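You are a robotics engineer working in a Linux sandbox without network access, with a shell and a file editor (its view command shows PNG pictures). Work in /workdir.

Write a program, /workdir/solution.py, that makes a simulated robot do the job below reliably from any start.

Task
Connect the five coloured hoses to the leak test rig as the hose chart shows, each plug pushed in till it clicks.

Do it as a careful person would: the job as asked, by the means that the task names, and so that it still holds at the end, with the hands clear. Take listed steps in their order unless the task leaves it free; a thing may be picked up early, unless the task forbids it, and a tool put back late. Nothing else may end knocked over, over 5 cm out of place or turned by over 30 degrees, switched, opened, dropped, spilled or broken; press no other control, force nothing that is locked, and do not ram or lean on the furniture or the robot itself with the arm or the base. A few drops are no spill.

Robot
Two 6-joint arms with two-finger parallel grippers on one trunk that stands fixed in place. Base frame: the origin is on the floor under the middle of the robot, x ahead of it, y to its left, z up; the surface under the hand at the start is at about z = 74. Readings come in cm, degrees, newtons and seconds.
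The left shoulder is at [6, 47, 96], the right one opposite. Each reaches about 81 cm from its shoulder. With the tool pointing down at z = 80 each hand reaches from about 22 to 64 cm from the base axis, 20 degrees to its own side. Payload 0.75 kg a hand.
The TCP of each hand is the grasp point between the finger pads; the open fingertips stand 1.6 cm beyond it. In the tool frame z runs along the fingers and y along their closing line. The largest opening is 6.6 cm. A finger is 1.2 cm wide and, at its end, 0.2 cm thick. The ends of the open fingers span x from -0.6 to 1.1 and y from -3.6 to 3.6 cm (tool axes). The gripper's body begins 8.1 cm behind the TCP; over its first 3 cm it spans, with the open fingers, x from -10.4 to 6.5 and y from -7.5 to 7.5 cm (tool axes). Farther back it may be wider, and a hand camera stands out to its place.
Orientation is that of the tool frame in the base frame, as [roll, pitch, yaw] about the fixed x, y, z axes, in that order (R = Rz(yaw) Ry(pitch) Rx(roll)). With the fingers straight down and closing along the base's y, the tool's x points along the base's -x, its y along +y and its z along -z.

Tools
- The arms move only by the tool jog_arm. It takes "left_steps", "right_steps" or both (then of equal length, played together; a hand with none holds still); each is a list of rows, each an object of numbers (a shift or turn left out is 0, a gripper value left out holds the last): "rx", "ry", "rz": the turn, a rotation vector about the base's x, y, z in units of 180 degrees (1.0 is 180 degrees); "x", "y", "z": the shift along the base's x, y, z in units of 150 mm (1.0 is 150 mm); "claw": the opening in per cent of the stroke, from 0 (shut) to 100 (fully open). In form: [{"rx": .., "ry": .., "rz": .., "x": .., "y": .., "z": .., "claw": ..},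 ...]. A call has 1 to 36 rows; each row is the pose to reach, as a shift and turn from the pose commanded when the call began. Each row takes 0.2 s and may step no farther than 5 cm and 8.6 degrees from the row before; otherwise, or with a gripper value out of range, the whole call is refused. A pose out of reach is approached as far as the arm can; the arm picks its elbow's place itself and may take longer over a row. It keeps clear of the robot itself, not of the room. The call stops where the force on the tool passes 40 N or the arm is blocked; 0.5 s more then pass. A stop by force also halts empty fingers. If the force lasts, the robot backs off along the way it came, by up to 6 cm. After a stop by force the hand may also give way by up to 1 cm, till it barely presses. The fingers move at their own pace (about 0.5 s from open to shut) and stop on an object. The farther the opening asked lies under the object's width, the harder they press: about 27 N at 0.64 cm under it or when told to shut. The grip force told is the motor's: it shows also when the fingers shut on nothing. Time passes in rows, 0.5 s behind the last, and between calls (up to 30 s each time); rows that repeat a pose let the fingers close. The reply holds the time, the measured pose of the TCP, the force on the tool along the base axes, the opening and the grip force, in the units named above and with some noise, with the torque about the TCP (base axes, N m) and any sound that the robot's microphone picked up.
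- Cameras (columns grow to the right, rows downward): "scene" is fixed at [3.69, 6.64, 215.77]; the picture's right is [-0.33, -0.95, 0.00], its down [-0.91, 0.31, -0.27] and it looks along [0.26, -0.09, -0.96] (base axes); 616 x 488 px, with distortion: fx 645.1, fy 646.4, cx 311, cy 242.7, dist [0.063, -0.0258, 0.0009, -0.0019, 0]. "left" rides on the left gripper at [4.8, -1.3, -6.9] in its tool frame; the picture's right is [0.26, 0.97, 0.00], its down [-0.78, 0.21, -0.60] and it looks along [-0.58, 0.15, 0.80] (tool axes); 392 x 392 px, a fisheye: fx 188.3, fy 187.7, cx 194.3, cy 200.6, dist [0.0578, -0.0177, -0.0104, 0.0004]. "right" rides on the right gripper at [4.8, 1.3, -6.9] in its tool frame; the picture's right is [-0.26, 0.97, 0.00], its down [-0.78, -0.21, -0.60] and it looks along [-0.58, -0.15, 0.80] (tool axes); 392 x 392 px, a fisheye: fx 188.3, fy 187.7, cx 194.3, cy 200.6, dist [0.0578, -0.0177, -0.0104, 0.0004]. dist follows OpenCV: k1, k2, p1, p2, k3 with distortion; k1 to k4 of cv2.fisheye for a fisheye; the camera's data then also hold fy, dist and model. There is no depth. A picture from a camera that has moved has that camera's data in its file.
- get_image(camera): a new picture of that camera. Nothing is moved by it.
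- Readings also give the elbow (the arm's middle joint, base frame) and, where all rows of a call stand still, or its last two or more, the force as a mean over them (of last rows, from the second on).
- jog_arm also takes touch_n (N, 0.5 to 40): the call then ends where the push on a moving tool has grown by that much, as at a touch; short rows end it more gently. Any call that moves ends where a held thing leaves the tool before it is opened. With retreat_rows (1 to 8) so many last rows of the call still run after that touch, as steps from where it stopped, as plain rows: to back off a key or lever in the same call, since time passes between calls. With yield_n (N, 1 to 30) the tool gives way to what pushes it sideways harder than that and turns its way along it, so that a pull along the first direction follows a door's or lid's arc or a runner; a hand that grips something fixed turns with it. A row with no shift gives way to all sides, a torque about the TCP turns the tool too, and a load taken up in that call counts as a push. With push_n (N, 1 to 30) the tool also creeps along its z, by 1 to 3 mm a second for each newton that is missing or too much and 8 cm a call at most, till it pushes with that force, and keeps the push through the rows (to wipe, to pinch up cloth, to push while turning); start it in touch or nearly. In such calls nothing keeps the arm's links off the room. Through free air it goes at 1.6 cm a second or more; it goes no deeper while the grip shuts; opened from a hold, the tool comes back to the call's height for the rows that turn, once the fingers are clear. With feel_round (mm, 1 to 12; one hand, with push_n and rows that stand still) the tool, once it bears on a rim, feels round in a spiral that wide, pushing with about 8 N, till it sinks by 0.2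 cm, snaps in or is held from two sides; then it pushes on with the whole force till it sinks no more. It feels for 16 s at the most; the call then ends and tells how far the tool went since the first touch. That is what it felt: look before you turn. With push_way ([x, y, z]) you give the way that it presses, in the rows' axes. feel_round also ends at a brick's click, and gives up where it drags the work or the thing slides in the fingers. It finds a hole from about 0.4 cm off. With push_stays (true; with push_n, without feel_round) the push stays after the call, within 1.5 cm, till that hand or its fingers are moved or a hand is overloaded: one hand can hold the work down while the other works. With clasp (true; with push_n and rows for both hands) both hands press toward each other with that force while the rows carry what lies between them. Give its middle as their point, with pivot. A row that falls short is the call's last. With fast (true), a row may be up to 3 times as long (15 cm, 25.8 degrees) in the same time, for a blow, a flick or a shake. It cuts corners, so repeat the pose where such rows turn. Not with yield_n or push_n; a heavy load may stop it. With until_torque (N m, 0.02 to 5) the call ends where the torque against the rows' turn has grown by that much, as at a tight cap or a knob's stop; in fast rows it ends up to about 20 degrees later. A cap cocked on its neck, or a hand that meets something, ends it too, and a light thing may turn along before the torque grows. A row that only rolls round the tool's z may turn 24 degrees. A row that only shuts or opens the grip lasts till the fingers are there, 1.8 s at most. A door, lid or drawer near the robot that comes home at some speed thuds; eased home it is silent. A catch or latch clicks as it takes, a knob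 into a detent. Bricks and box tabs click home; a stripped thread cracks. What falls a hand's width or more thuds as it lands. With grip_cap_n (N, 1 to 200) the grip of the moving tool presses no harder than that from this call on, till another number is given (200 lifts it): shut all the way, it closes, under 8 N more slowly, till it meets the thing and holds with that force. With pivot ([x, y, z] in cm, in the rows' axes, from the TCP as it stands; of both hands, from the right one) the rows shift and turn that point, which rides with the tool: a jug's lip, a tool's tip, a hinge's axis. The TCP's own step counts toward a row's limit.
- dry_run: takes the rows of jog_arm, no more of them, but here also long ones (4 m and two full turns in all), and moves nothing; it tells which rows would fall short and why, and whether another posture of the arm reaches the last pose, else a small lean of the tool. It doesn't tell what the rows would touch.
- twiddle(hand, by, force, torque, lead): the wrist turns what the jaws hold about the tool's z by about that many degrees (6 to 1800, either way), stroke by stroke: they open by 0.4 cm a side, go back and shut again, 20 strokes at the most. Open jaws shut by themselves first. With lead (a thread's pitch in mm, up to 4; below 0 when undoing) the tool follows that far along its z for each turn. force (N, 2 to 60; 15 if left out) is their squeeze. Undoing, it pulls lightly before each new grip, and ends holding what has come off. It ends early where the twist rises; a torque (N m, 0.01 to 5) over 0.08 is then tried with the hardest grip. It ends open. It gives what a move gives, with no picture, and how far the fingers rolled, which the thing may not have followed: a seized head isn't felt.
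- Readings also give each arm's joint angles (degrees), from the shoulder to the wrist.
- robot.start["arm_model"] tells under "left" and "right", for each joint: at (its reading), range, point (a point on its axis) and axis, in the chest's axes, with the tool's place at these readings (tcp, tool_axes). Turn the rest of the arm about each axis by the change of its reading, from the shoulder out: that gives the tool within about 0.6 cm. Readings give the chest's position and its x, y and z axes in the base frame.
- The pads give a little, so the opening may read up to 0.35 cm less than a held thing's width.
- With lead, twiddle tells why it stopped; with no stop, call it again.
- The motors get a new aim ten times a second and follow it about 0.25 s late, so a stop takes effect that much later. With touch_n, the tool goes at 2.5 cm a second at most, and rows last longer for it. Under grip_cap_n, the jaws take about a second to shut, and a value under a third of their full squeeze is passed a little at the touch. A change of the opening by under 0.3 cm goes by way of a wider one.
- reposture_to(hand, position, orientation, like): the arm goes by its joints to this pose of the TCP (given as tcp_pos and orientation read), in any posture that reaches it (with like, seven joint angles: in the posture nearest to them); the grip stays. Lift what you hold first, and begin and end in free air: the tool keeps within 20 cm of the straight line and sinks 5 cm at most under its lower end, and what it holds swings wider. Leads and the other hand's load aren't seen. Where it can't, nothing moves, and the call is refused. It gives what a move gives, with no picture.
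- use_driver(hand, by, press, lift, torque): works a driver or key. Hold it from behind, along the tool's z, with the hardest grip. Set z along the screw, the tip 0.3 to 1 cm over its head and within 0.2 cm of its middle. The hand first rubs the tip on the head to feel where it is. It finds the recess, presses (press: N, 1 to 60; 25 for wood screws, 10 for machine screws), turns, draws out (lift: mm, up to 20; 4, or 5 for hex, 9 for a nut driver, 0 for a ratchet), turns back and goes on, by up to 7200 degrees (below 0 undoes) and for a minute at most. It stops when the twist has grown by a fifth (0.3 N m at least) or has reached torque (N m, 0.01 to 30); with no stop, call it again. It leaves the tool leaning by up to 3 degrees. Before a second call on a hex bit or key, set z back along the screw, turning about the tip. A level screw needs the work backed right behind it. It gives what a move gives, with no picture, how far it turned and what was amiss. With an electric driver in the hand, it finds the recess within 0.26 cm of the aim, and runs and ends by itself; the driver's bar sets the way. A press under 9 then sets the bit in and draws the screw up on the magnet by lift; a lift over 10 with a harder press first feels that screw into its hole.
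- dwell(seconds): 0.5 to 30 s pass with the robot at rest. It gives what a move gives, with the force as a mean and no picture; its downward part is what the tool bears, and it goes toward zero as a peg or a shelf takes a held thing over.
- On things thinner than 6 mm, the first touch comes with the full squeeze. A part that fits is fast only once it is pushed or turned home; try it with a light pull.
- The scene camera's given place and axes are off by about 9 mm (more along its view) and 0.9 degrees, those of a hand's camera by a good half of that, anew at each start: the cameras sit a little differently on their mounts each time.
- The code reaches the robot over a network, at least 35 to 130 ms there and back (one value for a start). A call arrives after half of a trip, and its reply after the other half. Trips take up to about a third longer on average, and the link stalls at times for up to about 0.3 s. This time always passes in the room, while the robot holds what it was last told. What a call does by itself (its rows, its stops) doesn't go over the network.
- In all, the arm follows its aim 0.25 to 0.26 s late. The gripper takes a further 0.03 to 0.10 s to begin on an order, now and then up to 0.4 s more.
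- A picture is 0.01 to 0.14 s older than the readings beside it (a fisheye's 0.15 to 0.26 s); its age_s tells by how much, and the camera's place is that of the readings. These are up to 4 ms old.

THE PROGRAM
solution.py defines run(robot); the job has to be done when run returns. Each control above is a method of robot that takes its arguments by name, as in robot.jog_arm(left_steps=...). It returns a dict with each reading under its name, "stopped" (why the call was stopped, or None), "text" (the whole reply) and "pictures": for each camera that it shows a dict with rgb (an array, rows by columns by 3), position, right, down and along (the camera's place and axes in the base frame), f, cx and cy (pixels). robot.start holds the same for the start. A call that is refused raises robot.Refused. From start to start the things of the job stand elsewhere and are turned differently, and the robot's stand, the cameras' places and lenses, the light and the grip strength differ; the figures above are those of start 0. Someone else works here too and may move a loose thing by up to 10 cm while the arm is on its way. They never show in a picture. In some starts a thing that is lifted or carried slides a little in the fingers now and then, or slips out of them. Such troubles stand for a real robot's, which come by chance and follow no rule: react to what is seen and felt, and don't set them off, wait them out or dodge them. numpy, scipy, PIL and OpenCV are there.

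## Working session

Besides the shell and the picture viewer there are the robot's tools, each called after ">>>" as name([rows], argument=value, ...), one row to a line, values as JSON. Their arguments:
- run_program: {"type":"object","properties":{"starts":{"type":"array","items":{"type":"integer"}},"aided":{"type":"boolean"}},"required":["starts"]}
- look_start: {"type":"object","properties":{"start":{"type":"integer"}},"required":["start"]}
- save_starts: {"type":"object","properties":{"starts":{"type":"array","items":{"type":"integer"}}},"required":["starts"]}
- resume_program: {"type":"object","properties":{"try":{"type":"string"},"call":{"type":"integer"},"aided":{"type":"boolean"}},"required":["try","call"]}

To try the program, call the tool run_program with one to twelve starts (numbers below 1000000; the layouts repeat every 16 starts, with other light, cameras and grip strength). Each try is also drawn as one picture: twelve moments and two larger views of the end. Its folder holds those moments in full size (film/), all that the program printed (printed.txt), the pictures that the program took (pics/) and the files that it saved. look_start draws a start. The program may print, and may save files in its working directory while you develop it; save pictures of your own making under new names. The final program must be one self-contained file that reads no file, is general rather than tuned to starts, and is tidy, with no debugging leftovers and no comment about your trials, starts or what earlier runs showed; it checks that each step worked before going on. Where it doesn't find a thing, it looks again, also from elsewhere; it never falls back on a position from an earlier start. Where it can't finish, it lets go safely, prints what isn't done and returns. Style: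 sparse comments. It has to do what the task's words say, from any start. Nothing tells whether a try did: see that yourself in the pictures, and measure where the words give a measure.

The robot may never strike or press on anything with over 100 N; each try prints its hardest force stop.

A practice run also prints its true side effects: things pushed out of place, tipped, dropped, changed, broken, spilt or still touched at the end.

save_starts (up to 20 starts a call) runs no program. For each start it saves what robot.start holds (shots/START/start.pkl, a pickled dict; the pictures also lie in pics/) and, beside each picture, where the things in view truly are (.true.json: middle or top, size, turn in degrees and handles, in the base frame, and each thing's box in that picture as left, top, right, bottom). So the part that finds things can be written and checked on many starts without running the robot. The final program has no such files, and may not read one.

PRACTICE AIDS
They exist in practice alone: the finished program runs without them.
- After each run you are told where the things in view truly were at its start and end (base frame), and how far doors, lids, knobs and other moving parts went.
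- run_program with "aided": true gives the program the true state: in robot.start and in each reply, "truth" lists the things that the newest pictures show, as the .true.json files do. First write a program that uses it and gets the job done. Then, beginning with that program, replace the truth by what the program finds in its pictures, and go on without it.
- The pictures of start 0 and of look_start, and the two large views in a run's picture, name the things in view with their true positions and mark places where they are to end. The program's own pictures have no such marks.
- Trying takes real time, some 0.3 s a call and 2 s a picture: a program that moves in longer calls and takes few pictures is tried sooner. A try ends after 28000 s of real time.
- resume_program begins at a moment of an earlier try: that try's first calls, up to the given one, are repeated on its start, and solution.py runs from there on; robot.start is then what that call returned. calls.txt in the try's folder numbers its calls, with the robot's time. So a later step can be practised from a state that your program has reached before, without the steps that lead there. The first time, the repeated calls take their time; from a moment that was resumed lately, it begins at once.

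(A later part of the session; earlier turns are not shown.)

>>> run_program(starts=[142,144,145,146,147,148,149,151,152,155,157,159], aided=true)

```text
start 142: the program ran to its end; ended at 756 s after 520 calls; force stops 0; side effects: none; picture: runs/019_start142/film.png
truly, at the start (base frame, cm): black hose middle [28.1, 5.3, 74.4]; black hose plug middle [40.7, 6.3, 74.8], turned -98.0 degrees; black hose plug middle [40.2, 0.9, 74.8], turned -97.0 degrees; blue hose middle [32.3, 29.3, 74.3]; blue hose plug middle [44.7, 32.6, 74.8], turned -87.0 degrees; blue hose plug middle [44.9, 27.2, 74.8], turned -87.0 degrees; yellow hose middle [30.7, -7.0, 74.3]; yellow hose plug middle [43.5, -6.5, 74.8], turned -100.0 degrees; yellow hose plug middle [42.6, -11.8, 74.8], turned -100.0 degrees; red hose middle [31.7, -35.6, 74.3]; red hose plug middle [42.8, -29.3, 74.8], turned -72.0 degrees; red hose plug middle [44.4, -34.4, 74.8], turned -72.0 degrees; green hose middle [39.7, 1.6, 74.3]; green hose plug middle [52.2, 4.1, 74.8], turned -91.0 degrees; green hose plug middle [52.1, -1.3, 74.8], turned -91.0 degrees
truly, at the end (base frame, cm): black hose middle [43.2, 24.1, 76.6]; black hose plug middle [54.6, 33.5, 79.0], turned -90.0 degrees; black hose plug middle [54.7, 14.5, 79.0], turned -90.0 degrees; blue hose middle [44.0, 16.6, 77.0]; blue hose plug middle [54.6, 9.0, 79.0], turned -91.0 degrees; blue hose plug middle [54.7, 24.0, 79.0], turned -91.0 degrees; yellow hose middle [43.6, -3.4, 76.4]; yellow hose plug middle [54.7, -4.5, 79.0], turned -90.0 degrees; yellow hose plug middle [54.7, 3.5, 79.0], turned -89.0 degrees; red hose middle [44.1, -17.2, 76.8]; red hose plug middle [54.7, -24.5, 79.0], turned -90.0 degrees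; red hose plug middle [54.7, -10.0, 79.0], turned -90.0 degrees; green hose middle [43.4, -24.1, 76.2]; green hose plug middle [54.6, -15.5, 79.0], turned -90.0 degrees; green hose plug middle [54.7, -33.7, 79.0], turned -90.0 degrees; hose chart middle [78.5, 5.3, 87.5], turned -90.0 degrees
All five hoses are connected.
real 1456 cpu 150

start 144: the program ran to its end; ended at 799 s after 539 calls; force stops 0; side effects: none; picture: runs/019_start144/film.png
truly, at the start (base frame, cm): black hose middle [28.4, 10.9, 74.4]; black hose plug middle [40.6, 7.2, 74.8], turned -120.0 degrees; black hose plug middle [37.8, 2.0, 74.8], turned -122.0 degrees; blue hose middle [34.2, 23.3, 74.3]; blue hose plug middle [44.6, 30.7, 74.8], turned -67.0 degrees; blue hose plug middle [46.8, 25.8, 74.8], turned -67.0 degrees; yellow hose middle [35.8, -15.9, 74.3]; yellow hose plug middle [48.7, -15.8, 74.8], turned -102.0 degrees; yellow hose plug middle [47.5, -21.1, 74.8], turned -102.0 degrees; red hose middle [38.3, -37.7, 74.3]; red hose plug middle [50.7, -34.5, 74.8], turned -88.0 degrees; red hose plug middle [50.9, -39.9, 74.8], turned -88.0 degrees; green hose middle [35.1, 3.6, 74.3]; green hose plug middle [47.9, 3.6, 74.8], turned -103.0 degrees; green hose plug middle [46.7, -1.6, 74.8], turned -104.0 degrees
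truly, at the end (base frame, cm): black hose middle [43.2, 19.1, 76.6]; black hose plug middle [54.7, 28.5, 79.0], turned -91.0 degrees; black hose plug middle [54.6, 9.5, 79.0], turned -89.0 degrees; blue hose middle [42.8, 11.5, 76.5]; blue hose plug middle [54.7, 19.0, 79.0], turned -89.0 degrees; blue hose plug middle [54.7, 4.0, 79.0], turned -91.0 degrees; yellow hose middle [42.5, -5.8, 76.6]; yellow hose plug middle [54.7, -1.5, 79.0], turned -89.0 degrees; yellow hose plug middle [54.7, -9.5, 79.0], turned -90.0 degrees; red hose middle [43.3, -24.4, 76.7]; red hose plug middle [54.7, -15.0, 79.0], turned -89.0 degrees; red hose plug middle [54.7, -29.5, 79.0], turned -90.0 degrees; green hose middle [43.2, -28.5, 76.6]; green hose plug middle [54.6, -20.5, 79.0], turned -90.0 degrees; green hose plug middle [54.7, -38.7, 79.0], turned -90.0 degrees; hose chart middle [79.1, -0.4, 87.5], turned -88.0 degrees
the red plug is not where it seemed to be
the red plug is not where it seemed to be
All five hoses are connected.
real 1499 cpu 164

start 145: the program ran to its end; ended at 1183 s after 784 calls; force stops 1, the hardest at 40 N; side effects: none; picture: runs/019_start145/film.png
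truly, at the start (base frame, cm): black hose middle [34.4, -0.3, 74.4]; black hose plug middle [44.2, 8.1, 74.8], turned -60.0 degrees; black hose plug middle [46.6, 3.4, 74.8], turned -65.0 degrees; blue hose middle [35.4, 26.6, 74.3]; blue hose plug middle [47.7, 22.8, 74.8], turned -119.0 degrees; blue hose plug middle [45.0, 18.1, 74.8], turned -119.0 degrees; yellow hose middle [33.5, -24.7, 74.3]; yellow hose plug middle [45.8, -21.1, 74.8], turned -86.0 degrees; yellow hose plug middle [46.2, -26.5, 74.8], turned -86.0 degrees; red hose middle [29.8, -37.8, 74.3]; red hose plug middle [42.6, -38.2, 74.8], turned -104.0 degrees; red hose plug middle [41.3, -43.4, 74.8], turned -104.0 degrees; green hose middle [39.4, 0.8, 74.4]; green hose plug middle [51.5, -3.5, 74.8], turned -122.0 degrees; green hose plug middle [48.6, -8.1, 74.8], turned -119.0 degrees
truly, at the end (base frame, cm): black hose middle [43.3, 14.6, 76.6]; black hose plug middle [54.7, 23.5, 79.0], turned -91.0 degrees; black hose plug middle [54.7, 4.5, 79.0], turned -91.0 degrees; blue hose middle [43.0, 5.9, 76.0]; blue hose plug middle [54.7, 14.0, 79.0], turned -90.0 degrees; blue hose plug middle [54.7, -1.0, 79.0], turned -90.0 degrees; yellow hose middle [43.6, -12.3, 75.7]; yellow hose plug middle [54.7, -6.5, 79.0], turned -90.0 degrees; yellow hose plug middle [54.7, -14.5, 79.0], turned -90.0 degrees; red hose middle [43.0, -26.0, 76.3]; red hose plug middle [54.7, -20.0, 79.0], turned -91.0 degrees; red hose plug middle [54.6, -34.5, 79.0], turned -90.0 degrees; green hose middle [43.3, -33.8, 76.5]; green hose plug middle [54.7, -25.5, 79.0], turned -91.0 degrees; green hose plug middle [54.7, -43.7, 79.0], turned -90.0 degrees; hose chart middle [79.3, -7.1, 87.5], turned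 -93.0 degrees
the black plug is no longer there
the black plug is no longer there
the black plug was not gripped well
the black plug was not gripped well
the green plug was not gripped well
the left arm stopped: stopped in row 5 (left hand): the held thing left the tool; the commanded pose is now the measured one
All five hoses are connected.
real 2203 cpu 240

start 146: the program ran to its end; ended at 730 s after 510 calls; force stops 1, the hardest at 40 N; side effects: none; picture: runs/019_start146/film.png
truly, at the start (base frame, cm): black hose middle [37.4, 13.4, 74.5]; black hose plug middle [47.8, 19.1, 74.8], turned -83.0 degrees; black hose plug middle [51.3, 13.0, 74.8], turned -84.0 degrees; blue hose middle [28.0, 23.9, 74.3]; blue hose plug middle [37.4, 32.6, 74.8], turned -60.0 degrees; blue hose plug middle [40.1, 27.9, 74.8], turned -60.0 degrees; yellow hose middle [37.9, -14.6, 74.3]; yellow hose plug middle [48.5, -7.3, 74.8], turned -68.0 degrees; yellow hose plug middle [50.5, -12.3, 74.8], turned -68.0 degrees; red hose middle [31.5, -24.5, 74.3]; red hose plug middle [44.2, -22.5, 74.8], turned -93.0 degrees; red hose plug middle [43.9, -27.9, 74.8], turned -93.0 degrees; green hose middle [39.6, 9.7, 74.3]; green hose plug middle [50.9, 3.8, 74.8], turned -128.0 degrees; green hose plug middle [47.5, -0.4, 74.8], turned -130.0 degrees
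truly, at the end (base frame, cm): black hose middle [43.3, 29.0, 76.4]; black hose plug middle [54.7, 38.5, 79.0], turned -90.0 degrees; black hose plug middle [54.7, 19.5, 79.0], turned -91.0 degrees; blue hose middle [42.8, 21.3, 76.6]; blue hose plug middle [54.7, 29.0, 79.0], turned -90.0 degrees; blue hose plug middle [54.7, 14.0, 79.0], turned -90.0 degrees; yellow hose middle [42.5, 4.6, 76.5]; yellow hose plug middle [54.6, 8.5, 78.9], turned -89.0 degrees; yellow hose plug middle [54.7, 0.5, 79.0], turned -90.0 degrees; red hose middle [42.8, -12.4, 76.4]; red hose plug middle [54.7, -5.0, 79.0], turned -90.0 degrees; red hose plug middle [54.7, -19.5, 79.0], turned -89.0 degrees; green hose middle [43.1, -19.8, 76.7]; green hose plug middle [54.7, -10.5, 79.0], turned -90.0 degrees; green hose plug middle [54.7, -28.7, 79.0], turned -89.0 degrees; hose chart middle [77.9, 6.4, 87.5], turned -91.0 degrees
All five hoses are connected.
real 1364 cpu 140

start 147: the program ran to its end; ended at 703 s after 495 calls; force stops 0; side effects: none; picture: runs/019_start147/film.png
truly, at the start (base frame, cm): black hose middle [39.6, 8.4, 74.5]; black hose plug middle [49.8, 16.6, 74.8], turned -64.0 degrees; black hose plug middle [51.5, 11.6, 74.8], turned -66.0 degrees; blue hose middle [38.1, 22.9, 74.3]; blue hose plug middle [47.8, 31.2, 74.8], turned -62.0 degrees; blue hose plug middle [50.4, 26.4, 74.8], turned -62.0 degrees; yellow hose middle [36.4, -13.3, 74.3]; yellow hose plug middle [49.2, -13.5, 74.8], turned -103.0 degrees; yellow hose plug middle [47.9, -18.8, 74.8], turned -103.0 degrees; red hose middle [37.5, -33.1, 74.3]; red hose plug middle [49.6, -28.9, 74.8], turned -83.0 degrees; red hose plug middle [50.3, -34.2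, 74.8], turned -83.0 degrees; green hose middle [36.6, -0.1, 74.4]; green hose plug middle [49.6, 1.5, 74.8], turned -90.0 degrees; green hose plug middle [48.4, -3.4, 74.8], turned -94.0 degrees
truly, at the end (base frame, cm): black hose middle [45.5, 19.4, 78.1]; black hose plug middle [54.6, 33.4, 79.0], turned -88.0 degrees; black hose plug middle [54.6, 14.4, 79.0], turned -88.0 degrees; blue hose middle [43.9, 16.4, 77.0]; blue hose plug middle [54.6, 9.0, 79.0], turned -90.0 degrees; blue hose plug middle [54.6, 24.0, 79.0], turned -90.0 degrees; yellow hose middle [42.5, -0.3, 76.6]; yellow hose plug middle [54.7, 3.5, 79.0], turned -89.0 degrees; yellow hose plug middle [54.7, -4.5, 79.0], turned -90.0 degrees; red hose middle [42.8, -17.4, 76.5]; red hose plug middle [54.7, -10.0, 79.0], turned -89.0 degrees; red hose plug middle [54.6, -24.5, 79.0], turned -90.0 degrees; green hose middle [43.1, -24.2, 76.7]; green hose plug middle [54.7, -15.5, 79.0], turned -90.0 degrees; green hose plug middle [54.7, -33.7, 79.0], turned -90.0 degrees; hose chart middle [79.1, -2.3, 87.5], turned -94.0 degrees
All five hoses are connected.
real 1371 cpu 139

start 148: the program ran to its end; ended at 714 s after 510 calls; force stops 1, the hardest at 40 N; side effects: none; picture: runs/019_start148/film.png
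truly, at the start (base frame, cm): black hose middle [31.4, 20.4, 74.3]; black hose plug middle [43.3, 15.8, 74.8], turned -123.0 degrees; black hose plug middle [40.4, 11.3, 74.8], turned -123.0 degrees; blue hose middle [38.5, 37.2, 74.3]; blue hose plug middle [51.0, 40.0, 74.8], turned -90.0 degrees; blue hose plug middle [51.0, 34.6, 74.8], turned -90.0 degrees; yellow hose middle [39.2, -16.7, 74.3]; yellow hose plug middle [51.3, -12.5, 74.8], turned -83.0 degrees; yellow hose plug middle [52.0, -17.8, 74.8], turned -83.0 degrees; red hose middle [28.8, -29.8, 74.3]; red hose plug middle [38.6, -21.6, 74.8], turned -62.0 degrees; red hose plug middle [41.1, -26.4, 74.8], turned -62.0 degrees; green hose middle [35.0, 2.2, 74.3]; green hose plug middle [47.8, 3.1, 74.8], turned -98.0 degrees; green hose plug middle [47.0, -2.2, 74.8], turned -98.0 degrees
truly, at the end (base frame, cm): black hose middle [45.1, 28.3, 76.9]; black hose plug middle [54.7, 19.5, 79.0], turned -90.0 degrees; black hose plug middle [54.7, 38.5, 79.0], turned -90.0 degrees; blue hose middle [42.9, 21.8, 76.6]; blue hose plug middle [54.7, 29.0, 79.0], turned -90.0 degrees; blue hose plug middle [54.7, 14.0, 79.0], turned -90.0 degrees; yellow hose middle [42.4, 4.1, 76.7]; yellow hose plug middle [54.6, 8.4, 79.0], turned -88.0 degrees; yellow hose plug middle [54.7, 0.5, 79.0], turned -89.0 degrees; red hose middle [44.2, -12.7, 76.9]; red hose plug middle [54.7, -19.5, 79.0], turned -89.0 degrees; red hose plug middle [54.7, -5.0, 79.0], turned -90.0 degrees; green hose middle [43.1, -19.4, 76.5]; green hose plug middle [54.7, -28.7, 79.0], turned -90.0 degrees; hose chart middle [78.7, 4.7, 87.5], turned -92.0 degrees
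All five hoses are connected.
real 1374 cpu 140

start 149: the program ran to its end; ended at 1132 s after 839 calls; force stops 1, the hardest at 40 N; side effects: none; picture: runs/019_start149/film.png
truly, at the start (base frame, cm): black hose middle [37.3, 22.6, 74.3]; black hose plug middle [49.8, 20.0, 74.8], turned -114.0 degrees; black hose plug middle [47.6, 15.1, 74.8], turned -114.0 degrees; blue hose middle [27.6, 25.7, 74.4]; blue hose plug middle [39.8, 28.8, 74.8], turned -91.0 degrees; blue hose plug middle [40.5, 22.9, 74.8], turned -88.0 degrees; yellow hose middle [28.4, -15.1, 74.3]; yellow hose plug middle [40.0, -9.8, 74.8], turned -78.0 degrees; yellow hose plug middle [41.2, -15.1, 74.8], turned -78.0 degrees; red hose middle [34.4, -30.7, 74.3]; red hose plug middle [46.7, -27.1, 74.8], turned -86.0 degrees; red hose plug middle [47.1, -32.5, 74.8], turned -86.0 degrees; green hose middle [34.6, 7.8, 74.3]; green hose plug middle [47.4, 8.2, 74.8], turned -100.0 degrees; green hose plug middle [46.4, 2.9, 74.8], turned -100.0 degrees
truly, at the end (base frame, cm): black hose middle [43.1, 23.8, 76.8]; black hose plug middle [54.5, 33.5, 79.0], turned -89.0 degrees; black hose plug middle [54.7, 14.5, 79.0], turned -90.0 degrees; blue hose middle [44.1, 16.9, 76.9]; blue hose plug middle [54.7, 9.0, 79.0], turned -90.0 degrees; blue hose plug middle [54.7, 24.0, 79.0], turned -90.0 degrees; yellow hose middle [42.5, -0.4, 76.6]; yellow hose plug middle [54.7, 3.5, 79.0], turned -90.0 degrees; yellow hose plug middle [54.6, -4.5, 79.0], turned -89.0 degrees; red hose middle [42.8, -17.3, 76.5]; red hose plug middle [54.7, -10.0, 79.0], turned -90.0 degrees; red hose plug middle [54.7, -24.5, 79.0], turned -90.0 degrees; green hose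 middle [43.2, -24.6, 76.5]; green hose plug middle [54.7, -15.5, 79.0], turned -90.0 degrees; green hose plug middle [54.7, -33.7, 79.0], turned -90.0 degrees; hose chart middle [78.7, -6.1, 87.5], turned -89.0 degrees
the black plug is no longer there
the black plug was not gripped well
the black plug is no longer there
the black plug was not gripped well
the black plug was not gripped well
the black plug was not gripped well
All five hoses are connected.
real 2087 cpu 245

start 151: the program ran to its end; ended at 734 s after 523 calls; force stops 0; side effects: none; picture: runs/019_start151/film.png
truly, at the start (base frame, cm): black hose middle [32.6, 9.3, 74.4]; black hose plug middle [45.1, 12.1, 74.8], turned -90.0 degrees; black hose plug middle [45.0, 6.6, 74.8], turned -90.0 degrees; blue hose middle [38.5, 14.6, 74.3]; blue hose plug middle [47.8, 23.3, 74.8], turned -59.0 degrees; blue hose plug middle [50.6, 18.7, 74.8], turned -59.0 degrees; yellow hose middle [30.1, -8.8, 74.4]; yellow hose plug middle [43.3, -9.8, 74.8], turned -100.0 degrees; yellow hose plug middle [41.3, -13.5, 74.8], turned -98.0 degrees; red hose middle [36.7, -29.7, 74.3]; red hose plug middle [48.7, -25.4, 74.8], turned -82.0 degrees; red hose plug middle [49.4, -30.8, 74.8], turned -82.0 degrees; green hose middle [38.6, -3.6, 74.3]; green hose plug middle [50.7, 0.8, 74.8], turned -82.0 degrees; green hose plug middle [51.2, -4.6, 74.8], turned -82.0 degrees
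truly, at the end (base frame, cm): black hose middle [43.2, 24.1, 76.6]; black hose plug middle [54.7, 33.5, 79.0], turned -90.0 degrees; black hose plug middle [54.7, 14.5, 79.0], turned -91.0 degrees; blue hose middle [42.9, 16.6, 76.5]; blue hose plug middle [54.7, 24.0, 79.0], turned -90.0 degrees; blue hose plug middle [54.7, 9.0, 79.0], turned -90.0 degrees; yellow hose middle [42.5, -0.4, 76.6]; yellow hose plug middle [54.7, 3.5, 79.0], turned -90.0 degrees; yellow hose plug middle [54.7, -4.5, 79.0], turned -90.0 degrees; red hose middle [44.1, -17.3, 76.6]; red hose plug middle [54.6, -24.5, 79.0], turned -90.0 degrees; red hose plug middle [54.7, -10.0, 79.0], turned -90.0 degrees; green hose middle [43.2, -24.1, 76.5]; green hose plug middle [54.7, -15.5, 79.0], turned -90.0 degrees; green hose plug middle [54.7, -33.7, 79.0], turned -90.0 degrees; hose chart middle [80.0, 5.1, 87.5], turned -91.0 degrees
All five hoses are connected.
real 1425 cpu 148

start 152: the program ran to its end; ended at 690 s after 523 calls; force stops 0; side effects: none; picture: runs/019_start152/film.png
truly, at the start (base frame, cm): black hose middle [35.8, 15.2, 74.3]; black hose plug middle [47.9, 19.4, 74.8], turned -83.0 degrees; black hose plug middle [48.6, 14.0, 74.8], turned -83.0 degrees; blue hose middle [31.9, 36.0, 74.3]; blue hose plug middle [43.7, 41.1, 74.8], turned -79.0 degrees; blue hose plug middle [44.7, 35.8, 74.8], turned -79.0 degrees; yellow hose middle [32.4, -10.0, 74.4]; yellow hose plug middle [45.3, -9.3, 74.8], turned -94.0 degrees; yellow hose plug middle [44.3, -14.4, 74.8], turned -99.0 degrees; red hose middle [38.4, -27.5, 74.3]; red hose plug middle [51.0, -25.2, 74.8], turned -92.0 degrees; red hose plug middle [50.8, -30.6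, 74.8], turned -92.0 degrees; green hose middle [33.7, -6.0, 74.5]; green hose plug middle [43.7, 2.1, 74.8], turned -66.0 degrees; green hose plug middle [46.0, -2.7, 74.8], turned -64.0 degrees
truly, at the end (base frame, cm): black hose middle [44.5, 26.7, 76.7]; black hose plug middle [54.6, 38.5, 79.0], turned -89.0 degrees; black hose plug middle [54.7, 19.5, 79.0], turned -90.0 degrees; blue hose middle [42.9, 22.4, 76.5]; blue hose plug middle [54.7, 29.0, 79.0], turned -90.0 degrees; blue hose plug middle [54.7, 14.0, 79.0], turned -91.0 degrees; yellow hose middle [47.6, -2.8, 77.1]; yellow hose plug middle [54.7, 8.5, 79.0], turned -88.0 degrees; yellow hose plug middle [54.7, 0.5, 79.0], turned -89.0 degrees; red hose middle [43.9, -14.7, 76.2]; red hose plug middle [54.7, -19.5, 79.0], turned -90.0 degrees; green hose middle [47.3, -17.6, 77.5]; green hose plug middle [54.7, -10.5, 79.0], turned -89.0 degrees; green hose plug middle [54.7, -28.6, 79.0], turned -91.0 degrees; hose chart middle [78.8, 0.8, 87.5], turned -93.0 degrees
All five hoses are connected.
real 1465 cpu 142

start 155: the program ran to its end; ended at 644 s after 480 calls; force stops 0; side effects: none; picture: runs/019_start155/film.png
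truly, at the start (base frame, cm): black hose middle [38.1, 8.2, 74.3]; black hose plug middle [51.7, 8.5, 74.8], turned -93.0 degrees; black hose plug middle [49.0, 3.9, 74.8], turned -97.0 degrees; blue hose middle [38.5, 15.9, 74.3]; blue hose plug middle [50.9, 19.3, 74.8], turned -87.0 degrees; blue hose plug middle [51.2, 13.9, 74.8], turned -87.0 degrees; yellow hose middle [34.9, -20.8, 74.3]; yellow hose plug middle [46.8, -16.1, 74.8], turned -81.0 degrees; yellow hose plug middle [47.6, -21.4, 74.8], turned -81.0 degrees; red hose middle [38.2, -35.8, 74.3]; red hose plug middle [51.0, -34.5, 74.8], turned -96.0 degrees; red hose plug middle [50.4, -39.9, 74.8], turned -96.0 degrees; green hose middle [37.6, -1.3, 74.3]; green hose plug middle [50.3, -2.1, 74.8], turned -103.0 degrees; green hose plug middle [48.9, -7.3, 74.8], turned -107.0 degrees
truly, at the end (base frame, cm): black hose middle [45.1, 19.0, 76.7]; black hose plug middle [54.7, 9.5, 79.0], turned -90.0 degrees; black hose plug middle [54.7, 28.5, 79.0], turned -90.0 degrees; blue hose middle [43.0, 12.6, 76.5]; blue hose plug middle [54.7, 19.0, 79.0], turned -90.0 degrees; blue hose plug middle [54.7, 4.0, 79.0], turned -90.0 degrees; yellow hose middle [42.5, -5.4, 76.5]; yellow hose plug middle [54.6, -1.5, 79.0], turned -90.0 degrees; yellow hose plug middle [54.6, -9.5, 78.9], turned -90.0 degrees; red hose middle [42.8, -22.4, 76.5]; red hose plug middle [54.6, -15.0, 79.0], turned -89.0 degrees; red hose plug middle [54.6, -29.5, 79.0], turned -90.0 degrees; green hose middle [43.2, -29.5, 76.6]; green hose plug middle [54.7, -20.5, 79.0], turned -90.0 degrees; green hose plug middle [54.7, -38.7, 79.0], turned -90.0 degrees; hose chart middle [79.2, -2.9, 87.5], turned -93.0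 degrees
All five hoses are connected.
real 1330 cpu 131

start 157: the program ran to its end; ended at 1258 s after 884 calls; force stops 0; side effects: none; picture: runs/019_start157/film.png
truly, at the start (base frame, cm): black hose middle [37.4, 17.0, 74.4]; black hose plug middle [49.0, 11.5, 74.8], turned -127.0 degrees; black hose plug middle [45.6, 7.3, 74.8], turned -129.0 degrees; blue hose middle [39.4, 23.6, 74.4]; blue hose plug middle [52.3, 25.5, 74.8], turned -94.0 degrees; blue hose plug middle [51.5, 20.1, 74.8], turned -94.0 degrees; yellow hose middle [26.9, -18.2, 74.5]; yellow hose plug middle [38.6, -13.6, 74.8], turned -85.0 degrees; yellow hose plug middle [39.8, -19.0, 74.9], turned -85.0 degrees; red hose middle [36.2, -24.7, 74.4]; red hose plug middle [48.5, -28.4, 74.8], turned -122.0 degrees; red hose plug middle [45.8, -33.1, 74.8], turned -118.0 degrees; green hose middle [33.5, -16.8, 74.4]; green hose plug middle [42.4, -7.6, 74.8], turned -56.0 degrees; green hose plug middle [45.3, -12.1, 74.8], turned -57.0 degrees
truly, at the end (base frame, cm): black hose middle [47.6, 17.5, 78.3]; black hose plug middle [54.6, 28.5, 79.0], turned -89.0 degrees; black hose plug middle [54.7, 9.5, 79.0], turned -90.0 degrees; blue hose middle [43.0, 10.5, 76.4]; blue hose plug middle [54.7, 19.0, 79.0], turned -90.0 degrees; blue hose plug middle [54.6, 4.0, 79.0], turned -90.0 degrees; yellow hose middle [46.3, -12.1, 76.8]; yellow hose plug middle [54.7, -1.6, 79.0], turned -88.0 degrees; yellow hose plug middle [54.6, -9.5, 79.0], turned -90.0 degrees; red hose middle [45.7, -22.8, 78.4]; red hose plug middle [54.6, -15.0, 79.0], turned -89.0 degrees; red hose plug middle [54.7, -29.5, 79.0], turned -90.0 degrees; green hose middle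 [47.1, -26.0, 78.1]; green hose plug middle [54.6, -20.5, 79.0], turned -72.0 degrees; green hose plug middle [54.7, -38.7, 79.0], turned 90.0 degrees; hose chart middle [80.6, -8.0, 87.5], turned -90.0 degrees
the black plug is no longer there
the black plug was not gripped well
the green hose was not gripped well
the green hose was not gripped well
the green hose was not gripped well
the green hose was not gripped well
the green plug slipped out
All five hoses are connected.
real 2773 cpu 273

start 159: the program ran to its end; ended at 726 s after 540 calls; force stops 0; side effects: none; picture: runs/019_start159/film.png
truly, at the start (base frame, cm): black hose middle [34.3, 15.0, 74.3]; black hose plug middle [47.0, 16.2, 74.8], turned -97.0 degrees; black hose plug middle [46.3, 10.8, 74.8], turned -97.0 degrees; blue hose middle [36.0, 28.9, 74.3]; blue hose plug middle [48.7, 27.2, 74.8], turned -110.0 degrees; blue hose plug middle [46.9, 22.1, 74.8], turned -110.0 degrees; yellow hose middle [32.6, -16.0, 74.3]; yellow hose plug middle [44.7, -20.0, 74.8], turned -121.0 degrees; yellow hose plug middle [42.0, -24.7, 74.8], turned -121.0 degrees; red hose middle [38.8, -32.4, 74.3]; red hose plug middle [50.7, -27.7, 74.8], turned -80.0 degrees; red hose plug middle [51.6, -33.0, 74.8], turned -80.0 degrees; green hose middle [38.4, -0.4, 74.3]; green hose plug middle [50.6, 3.4, 74.8], turned -85.0 degrees; green hose plug middle [51.1, -2.0, 74.8], turned -85.0 degrees
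truly, at the end (base frame, cm): black hose middle [43.3, 19.2, 76.4]; black hose plug middle [54.7, 28.5, 79.0], turned -90.0 degrees; black hose plug middle [54.7, 9.5, 79.0], turned -90.0 degrees; blue hose middle [42.9, 11.4, 76.5]; blue hose plug middle [54.7, 19.0, 79.0], turned -90.0 degrees; blue hose plug middle [54.7, 4.0, 79.0], turned -91.0 degrees; yellow hose middle [43.2, -3.4, 76.1]; yellow hose plug middle [54.7, -1.6, 79.0], turned -89.0 degrees; yellow hose plug middle [54.7, -9.5, 79.0], turned -89.0 degrees; red hose middle [42.8, -22.4, 76.4]; red hose plug middle [54.7, -15.0, 79.0], turned -89.0 degrees; red hose plug middle [54.7, -29.5, 79.0], turned -90.0 degrees; green hose middle [43.1, -29.9, 76.7]; green hose plug middle [54.6, -20.5, 79.0], turned -89.0 degrees; hose chart middle [80.8, 2.3, 87.5], turned -90.0 degrees
the black plug was not gripped well
All five hoses are connected.
real 1529 cpu 158
```

```bash
cd /workdir; python acts.py 19 145 149 157
```

```text
start 145(-10,13,h24) L[t15 h23 r-12 a-0.3] (-12,28,h-28) L[t15 h-28 r0 a-0.3] (-14,-28,h-13) R[t8 h-13 r0 a-0.3] STOP@92 
101 blu (-14,29,h-42) L[t30 h-42 r-12 a-0.3] ins3@115 x OK 
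145 blu (-9,33,h47) L[t30 h47 r0 a-0.3] ins1@158 OK 
177 bla search (-15,17,h-78) L[t30 h-78 r0 a-1.0] ! no longer there 
193 bla search (-15,17,h-74) L[t30 h-103 r-12 a-1.0] ! no longer there 
209 bla search (-15,17,h-74) L[t30 h-104 r0 a-1.0] !not gripped well 
232 bla search ginf ginf (-15,15,h-53) L[t30 h-53 r24 a-0.3] !not gripped well 
271 yel (-11,-11,h4) R[t30 h4 r0 a-0.3] ins4@285 OK 
305 yel (-13,-23,h-33) R[t30 h-33 r0 a-0.3] ins5@318 OK 
337 red (-14,-2,h51) R[t25 h65 r0 a-0.3] ins6@355 x OK 
384 red (-16,-34,h-63) R[t30 h-62 r0 a-0.3] ins8@397 OK 
416 gre (-10,2,h-23) R[t25 h-22 r0 a-0.3] draw ins9@435 x OK 
464 gre (-7,-4,h34) R[t30 h19 r-12 a-1.0] !not gripped well 
483 gre (-5,-3,h28) R[t30 h28 r-12 a-1.0] ins7@500 OK 
526 bla (-16,15,h65) tug@530 SLIP@544 
553 bla (-17,11,h69) tug@557 
575 bla (-22,9,h73) tug@579 
597 bla (-23,7,h71) tug@601 
619 bla (-22,7,h70) L[t30 h40 r-12 a0.3] draw ins0@634 OK 
655 bla (-13,9,h-38) L[t30 h-37 r0 a-0.3] BURD put@677 
687 bla (-13,14,h-13) L[t35 h-12 r0 a-0.3] ins2@703 OK g-.06 g-.03 g-.04 g.17 g.14 home(right, 3, 0.14) x g.03 g.06 g-.04 g-.01 g.04 g.04 g-.01 g.02 g-.02 g-.01 
start 149(-17,23,h2) L[t15 h2 r0 a-0.3] (-7,20,h-24) L[t20 h-23 r0 a-0.3] (-18,20,h-26) L[t15 h-25 r0 a-0.3] 
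99 blu search (-17,29,h-34) L[t30 h-63 r0 a0.3] ins3@115 OK 
134 blu (-12,30,h77) L[t30 h77 r0 a-0.3] ins1@147 OK 
166 bla search (-18,12,h54) L[t30 h53 r0 a0.3] ! no longer there 
182 bla search (-18,12,h53) L[t25 h52 r0 a-0.3] !not gripped well 
206 bla search (-17,13,h63) L[t30 h62 r0 a-0.3] ! no longer there 
222 bla search ginf ginf (-18,12,h66) L[t30 h65 r-12 a-0.3] !not gripped well 
267 yel search (-18,-6,h26) L[t30 h25 r-24 a-0.3] ins4@287 OK 
307 yel (-14,-10,h-47) R[t30 h-47 r0 a-0.3] ins5@321 OK 
341 red (-10,-27,h5) R[t30 h-9 r0 a-0.3] ins6@354 OK 
373 red (-10,-33,h-45) R[t30 h-44 r0 a-0.3] ins8@386 OK 
405 gre (-10,3,h-9) R[t30 h-9 r12 a-0.3] draw ins9@425 OK 
445 gre (-15,-4,h71) R[t30 h70 r0 a-0.3] ins7@464 OK 
485 bla search (-17,12,h66) L[t25 h66 r-12 a-1.0] !not gripped well 
507 bla (-15,11,h-16) tug@510 
529 bla (-16,13,h-17) tug@532 
550 bla search (-19,9,h83) L[t25 h52 r-12 a-0.3] !not gripped well 
572 bla (-18,10,h-18) tug@575 
592 bla (-22,9,h-20) tug@595 
613 bla (-19,14,h-25) tug@616 
633 bla (-22,15,h-15) tug@636 
653 bla (-18,22,h1) L[t30 h1 r0 a-1.0] draw ins0@675 x STOP@699 x x x x OK 
756 bla (-21,8,h-82) L[t30 h-81 r0 a-0.3] ins2@769 OK g.73 ginf home(left, 0, inf) x g-.03 g-.04 g.02 g.03 g.02 g-.00 g-.00 g.00 g-.05 g-.07 
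start 157(-11,12,h-39) L[t15 h-39 r0 a-0.3] (-9,-23,h-32) R[t15 h-32 r0 a-0.3] (-13,-7,h18) R[t15 h18 r0 a-0.3] 
96 yel (-20,-3,h38) R[t30 h38 r-12 a-0.3] ins4@112 x OK 
142 yel (-13,-9,h-22) R[t30 h-22 r0 a-0.3] ins5@157 OK 
176 red (-10,-15,h-57) R[t30 h-57 r0 a-0.3] ins6@191 OK 
210 red (-17,-22,h-65) R[t30 h-64 r0 a-0.3] ins8@223 OK 
242 blu (-6,22,h17) L[t30 h17 r0 a-0.3] ins3@258 OK 
278 blu (-6,30,h23) L[t30 h23 r0 a-0.3] ins1@291 OK 
310 bla search (-7,16,h-10) L[t30 h-39 r0 a0.3] ins0@328 put@331 
340 bla (-10,22,h3) L[t35 h3 r0 a-0.3] BURD put@361 
371 bla (-18,26,h60) L[t35 h75 r0 a-0.3] ! no longer there 
384 bla (-18,27,h61) L[t25 h76 r0 a0.3] ins0@397 OK 
418 bla (-9,21,h-63) L[t30 h-62 r0 a-0.3] BURD put@439 
448 bla (-19,17,h-66) L[t25 h-65 r0 a-0.3] ins2@469 put@475 
484 bla (-15,15,h-42) L[t25 h-42 r0 a-0.3] ins2@506 put@509 
518 bla (-13,15,h-27) L[t25 h-11 r0 a0.3] !not gripped well 
539 gre (-2,-15,h-57) tug@542 !not gripped well 
558 gre (-2,-16,h-57) tug@561 !not gripped well 
577 gre (-2,-16,h-60) tug@580 !not gripped well 
596 gre (-2,-16,h-56) tug@599 !not gripped well 
615 bla (-11,18,h-0) L[t30 h0 r0 a-0.3] ins2@633 put@636 
645 bla (-13,15,h-32) L[t30 h-32 r12 a-0.3] ins2@658 OK 
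677 gre (-2,-16,h-44) R[t30 h-43 r24 a-0.3] draw ins9@693 OK 
712 gre (-28,-19,h-157) R[t30 h173 r0 a-0.3] ins7@725 !plug slipped out 
737 gre (-15,-13,h6) R[t30 h5 r0 a0.3] ins7@752 put@755 
764 gre (-13,-17,h1) R[t30 h0 r0 a-0.3] ins7@779 put@782 
791 gre (-14,-18,h-38) R[t25 h-22 r0 a0.3] ins7@809 OK g.01 g.62 g.58 home(left, 1, 0.58) x g-.05 g.01 g-.07 g.13 g.08 g.01 g.04 g-.02 g-.04 g-.02 g.02 
```

View /workdir/runs/019_start157/film.png

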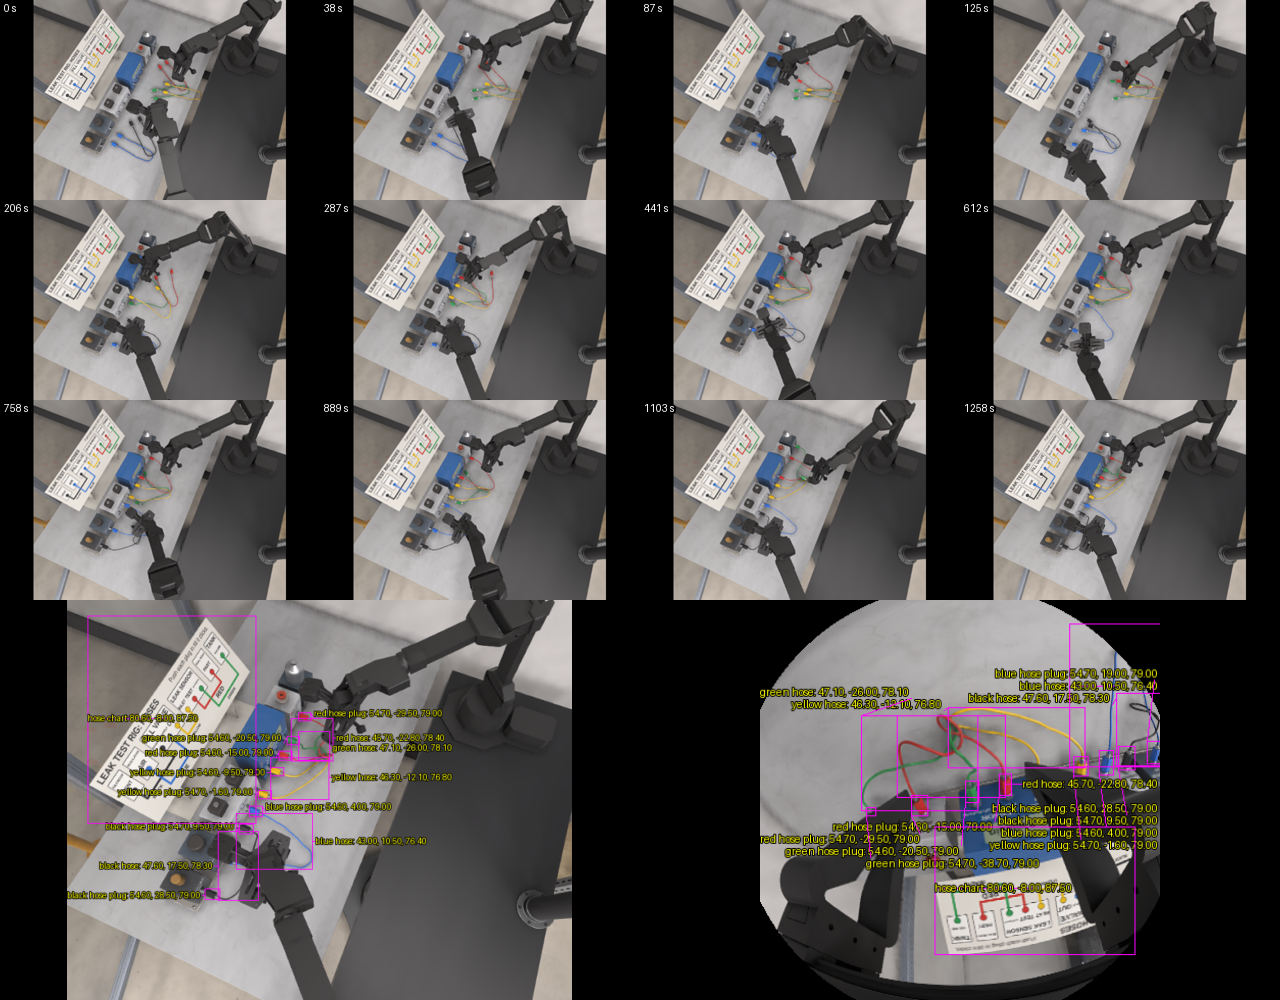

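```bash
cd /workdir && cat tops.py; cat sheet.py; grep -n -E "^ (17[0-9]|18[0-9]|19[0-9]|2[0-6][0-9]) " runs/019_start145/trace.txt | cut -c1-260 | head -70
```

```text
# tops.py RUN st:n,n,.. : top views made of the overview ending at call n
from dev import *
run=int(sys.argv[1]); ims=[]
for a in sys.argv[2:]:
    st,ns=a.split(':'); L,V=views(run,st)
    for n in map(int,ns.split(',')):
        ks=sorted(k for k in V if k<=n)[-2:]
        ims.append(tag(gam(topview([V[k] for k in ks],x0=-36,x1=2,y0=-46,y1=42,s=6),.85),f'{st}:{n}'))
save('a',grid(ims,3 if len(ims)>4 else 2))
# sheet.py run st:n,n st:n ...
from dev import *
run=int(sys.argv[1]); ims=[]
for a in sys.argv[2:]:
    st,ns=a.split(':'); L=log(run,st)
    for n in map(int,ns.split(',')):
        while L[n][0]!='get_image': n-=1
        ims.append(tag(flip(gam(list(L[n][2]['pictures'].values())[0]['rgb'],.85)),f'{st}:{n}'))
save('a',grid(ims,min(4,len(ims))) if len(ims)>2 else up(grid(ims,len(ims)),1.7))
75: 170    < push True
76: 170    > let_go (left)
77: 172   < insert True
78: 175   look left 0.76 True p [-16.73  29.91  21.22] e [-0.21  0.57 -0.12] [ 1.63 -3.83 -0.04] op 6.59
79: 177   look right 0.86 True p [-16.92 -10.51  20.61] e [-0.02  0.23 -0.38] [-2.43  0.5   0.67] op 6.59
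80: 177  < overview (red[-19.26 -15.35   0.79] h28 p0 r1 q0.82, yellow[-10.74 -16.45   0.79] h3 p-0 r2 q0.77, yellow[-11.17 -11.06   0.78] h3 p-0 r5 q0.74, black[-14.84  17.7    0.79] h19 p0 r4 q0.73, green[-9.84  2.    0.79] h-21 p-1 r2 q0.74, green[-5.51  6.
81: 177  < choose black
82: 177  > search (black, (black[-14.84  17.7    0.79] h19 p0 r4 q0.73))
83: 180   look left 0.76 True p [-15.24  18.93  11.25] e [-0.13  0.55 -0.3 ] [ 1.62 -3.59 -0.13] op 6.59
84: 180  < search (black[-14.84  17.7    0.79] h19 p0 r4 q0.73)
85: 180  > connect ((black[-14.84  17.7    0.79] h19 p0 r4 q0.73))
86: 183    look left 0.75 True p [-11.09  18.98  11.82] e [-0.14  0.5  -0.27] [ 1.67 -3.39  0.19] op 6.59
87: 183   < examine (black[-14.68  16.96   0.78] h-78 p2 r-2 q0.58, V0.75)
88: 183   > pick (left, black[-14.68  16.96   0.78] h-78 p2 r-2 q0.58, V0.75, G[2.4, 30.0, -78.1, 0.0, -1.0, 0.0, 0.0, 0.0])
89: 186    look left 0.74 True p [-15.93  22.89   9.5 ] e [-0.41  0.71 -0.69] [ 1.24 -2.31 -0.59] op 6.59
90: 186   ! pick Failed('the black plug is no longer there')
91: 186  ! connect Failed('the black plug is no longer there')
92: 186  > let_go (left)
93: 191   look left 0.78 True p [-16.86  29.23  22.38] e [-0.14  0.69 -0.16] [ 1.48 -3.74 -0.07] op 6.59
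94: 193   look right 0.86 True p [-16.94 -10.48  20.56] e [-0.05  0.25 -0.37] [-2.47  0.48  0.74] op 6.59
95: 193  < overview (red[-19.26 -15.34   0.8 ] h30 p0 r2 q0.80, yellow[-11.13 -11.05   0.75] h5 p-0 r2 q0.74, yellow[-10.74 -16.44   0.78] h5 p-0 r3 q0.77, black[-14.84  17.78   0.8 ] h20 p0 r6 q0.74, green[-5.52  6.53  0.79] h-29 p0 r2 q0.80, green[-9.85  1.9
96: 193  < choose black
97: 193  > search (black, (black[-14.84  17.78   0.8 ] h20 p0 r6 q0.74))
98: 196   look left 0.76 True p [-15.42  19.13  10.65] e [-0.16  0.52 -0.32] [ 1.66 -3.72 -0.24] op 6.59
99: 196  < search (black[-14.84  17.78   0.8 ] h20 p0 r6 q0.74)
100: 196  > connect ((black[-14.84  17.78   0.8 ] h20 p0 r6 q0.74))
101: 199    look left 0.75 True p [-11.33  19.14  11.36] e [-0.15  0.54 -0.26] [ 1.65 -3.48  0.02] op 6.59
102: 199   < examine (black[-14.58  16.98   0.73] h-74 p1 r-0 q0.61, V0.75)
103: 199   < plan_tug (inf, None, 0)
104: 199   > pick (left, black[-14.58  16.98   0.73] h-74 p1 r-0 q0.61, V0.75, G[3.9, 30.0, -103.6, -12.0, -1.0, 0.0, 0.2, 0.0])
105: 202    look left 0.54 True p [-11.64  22.85   9.4 ] e [-0.32  0.78 -1.02] [ 2.24 -2.02  0.25] op 6.59
106: 202   ! pick Failed('the black plug is no longer there')
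107: 202  ! connect Failed('the black plug is no longer there')
108: 202  > let_go (left)
109: 207   look left 0.78 True p [-16.87  29.19  21.76] e [-0.17  0.7  -0.26] [ 1.36 -3.96 -0.06] op 6.59
110: 209   look right 0.86 True p [-16.93 -10.48  20.53] e [-0.03  0.23 -0.37] [-2.45  0.41  0.76] op 6.59
111: 209  < overview (red[-19.26 -15.36   0.82] h28 p0 r4 q0.80, yellow[-11.12 -11.04   0.76] h5 p-1 r4 q0.77, yellow[-10.74 -16.44   0.78] h4 p-1 r2 q0.76, black[-14.79  17.81   0.79] h23 p1 r4 q0.72, green[-9.87  1.97  0.8 ] h-21 p-1 r-4 q0.73, green[-5.53  
112: 209  < choose black
113: 209  > search (black, (black[-14.79  17.81   0.79] h23 p1 r4 q0.72))
114: 212   look left 0.78 True p [-15.16  18.65  11.8 ] e [-0.15  0.52 -0.28] [ 1.64 -3.54 -0.03] op 6.59
115: 212  < search (black[-14.79  17.81   0.79] h23 p1 r4 q0.72)
116: 212  > connect ((black[-14.79  17.81   0.79] h23 p1 r4 q0.72))
117: 215    look left 0.75 True p [-10.96  19.04  11.65] e [-0.14  0.52 -0.27] [ 1.68 -3.51  0.12] op 6.59
118: 215   < examine (black[-14.62  16.95   0.74] h-74 p2 r-3 q0.56, V0.75)
119: 215   < plan_tug (inf, None, 0)
120: 215   > pick (left, black[-14.62  16.95   0.74] h-74 p2 r-3 q0.56, V0.75, G[3.9, 30.0, -104.3, 0.0, -1.0, 0.0, 0.0, 0.0])
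121: 218    look left 0.59 True p [-13.49  22.86   8.9 ] e [-0.42  0.72 -1.04] [ 1.98 -2.39 -0.25] op 6.59
122: 225   ! pick Failed('the black plug was not gripped well')
123: 225  ! connect Failed('the black plug was not gripped well')
124: 225  > let_go (left)
125: 230   look left 0.79 True p [-17.19  29.54  22.09] e [-0.18  0.67 -0.26] [ 1.47 -3.93 -0.05] op 6.59
126: 232   look right 0.86 True p [-16.95 -10.46  20.51] e [-0.03  0.23 -0.38] [-2.47  0.42  0.7 ] op 6.59
127: 232  < overview (red[-19.27 -15.35   0.8 ] h29 p0 r5 q0.79, yellow[-11.13 -11.03   0.77] h4 p-1 r5 q0.76, yellow[-10.75 -16.45   0.78] h4 p-1 r4 q0.75, green[-9.84  1.99  0.79] h-21 p-0 r-4 q0.76, green[-5.54  6.56  0.8 ] h-29 p-0 r1 q0.79, red[-15.61 -33
128: 232  < choose black
129: 232  > search (black, ())
130: 232   > check (0)
131: 235    look left 0.70 True p [-5.41 34.77 11.54] e [-0.15  0.61 -0.2 ] [ 2.62 -3.03 -0.14] op 6.59
132: 235    < seat_gap inf
133: 235   < check V0.70
134: 235   > check (2)
135: 239    look left 0.76 True p [-7.97 14.91 12.96] e [-0.19  0.26  0.  ] [ 1.09 -3.48  0.26] op 6.59
136: 239    < seat_gap inf
137: 239   < check V0.76
138: 243   look left 0.66 True p [-6.18 21.7  11.93] e [-0.12  0.42 -0.1 ] [ 1.58 -3.26  0.17] op 6.59
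139: 246   look left 0.82 True p [-20.2   20.52  11.59] e [-0.09  0.51 -0.3 ] [ 1.41 -3.52 -0.44] op 6.59
140: 250   look right 0.78 True p [-8.44  4.67 13.98] e [ 0.19  0.25 -0.3 ] [-2.53  0.41  0.23] op 6.59
141: 250  < search (black[-13.95  15.05   0.81] h21 p-0 r-4 q0.56)
142: 250  > connect ((black[-13.95  15.05   0.81] h21 p-0 r-4 q0.56))
143: 254    look left 0.81 True p [-11.4   16.04  12.57] e [-0.04  0.28 -0.14] [ 1.54 -3.31  0.63] op 6.59
144: 254   < examine (black[-14.92  15.07   0.78] h-53 p-0 r-15 q0.45, V0.81)
```

```bash
cd /workdir && python sheet.py 19 145:175,180,183,254 149:169,172,188,491; grep -E "^ (16[6-9]|17[0-9]|18[0-9]|48[0-9]|49[0-9]) " runs/019_start149/trace.txt | grep -v look | cut -c1-200
```

```text
 166  < overview (red[-10.19 -27.07   0.79] h5 p-0 r-1 q0.74, green[-9.38  8.22  0.77] h-4 p-0 r-1 q0.75, green[-10.35   2.85   0.77] h-11 p-0 r-4 q0.75, red[ -9.8  -32.48   0.77] h4 p-0 r-5 q0.72, ye
 166  < choose black
 166  > search (black, (black[-18.27  10.22   0.78] h-20 p-0 r-5 q0.49))
 169  < search (black[-18.27  10.22   0.78] h-20 p-0 r-5 q0.49, black[-17.    11.61   0.78] h-37 p-1 r-1 q0.47)
 169  > connect ((black[-18.27  10.22   0.78] h-20 p-0 r-5 q0.49, black[-17.    11.61   0.78] h-37 p-1 r-1 q0.47))
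 172   < examine (black[-17.69  12.08   0.76] h54 p-0 r1 q0.42, V0.83)
 172   > pick (left, black[-17.69  12.08   0.76] h54 p-0 r1 q0.42, V0.83, G[2.4, 30.0, 53.9, 0.0, 0.3, 0.0, 0.0, 0.0])
 175   ! pick Failed('the black plug is no longer there')
 175  ! connect Failed('the black plug is no longer there')
 175  > let_go (left)
 182  < overview (red[-10.21 -27.08   0.79] h4 p-1 r0 q0.76, red[ -9.81 -32.45   0.79] h4 p-1 r-5 q0.74, green[-9.41  8.21  0.77] h-4 p-0 r-0 q0.73, green[-10.35   2.83   0.78] h-11 p-0 r-4 q0.73, yel
 182  < choose black
 182  > search (black, (black[-18.19  10.22   0.81] h-20 p0 r-6 q0.48))
 185  < search (black[-18.19  10.22   0.81] h-20 p0 r-6 q0.48, black[-17.03  11.64   0.78] h-36 p-1 r-4 q0.49)
 185  > connect ((black[-18.19  10.22   0.81] h-20 p0 r-6 q0.48, black[-17.03  11.64   0.78] h-36 p-1 r-4 q0.49))
 188   < examine (black[-17.68  12.08   0.79] h53 p-0 r0 q0.44, V0.83)
 188   < plan_tug (inf, None, 0)
 188   > pick (left, black[-17.68  12.08   0.79] h53 p-0 r0 q0.44, V0.83, G[2.4, 25.0, 52.5, 0.0, -0.3, 0.0, 0.0, 0.0])
 485  < overview (black[-16.43  10.48   0.78] h-25 p-1 r-4 q0.47)
 485  < choose black
 485  > search (black, (black[-16.43  10.48   0.78] h-25 p-1 r-4 q0.47))
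 488  < search (black[-16.43  10.48   0.78] h-25 p-1 r-4 q0.47)
 488  > connect ((black[-16.43  10.48   0.78] h-25 p-1 r-4 q0.47))
 491   < examine (black[-16.95  11.58   0.79] h66 p0 r0 q0.42, V0.83)
 491   < plan_tug (inf, None, 0)
 491   > pick (left, black[-16.95  11.58   0.79] h66 p0 r0 q0.42, V0.83, G[2.4, 25.0, 66.4, -12.0, -1.0, 0.0, 0.0, 0.0])
```

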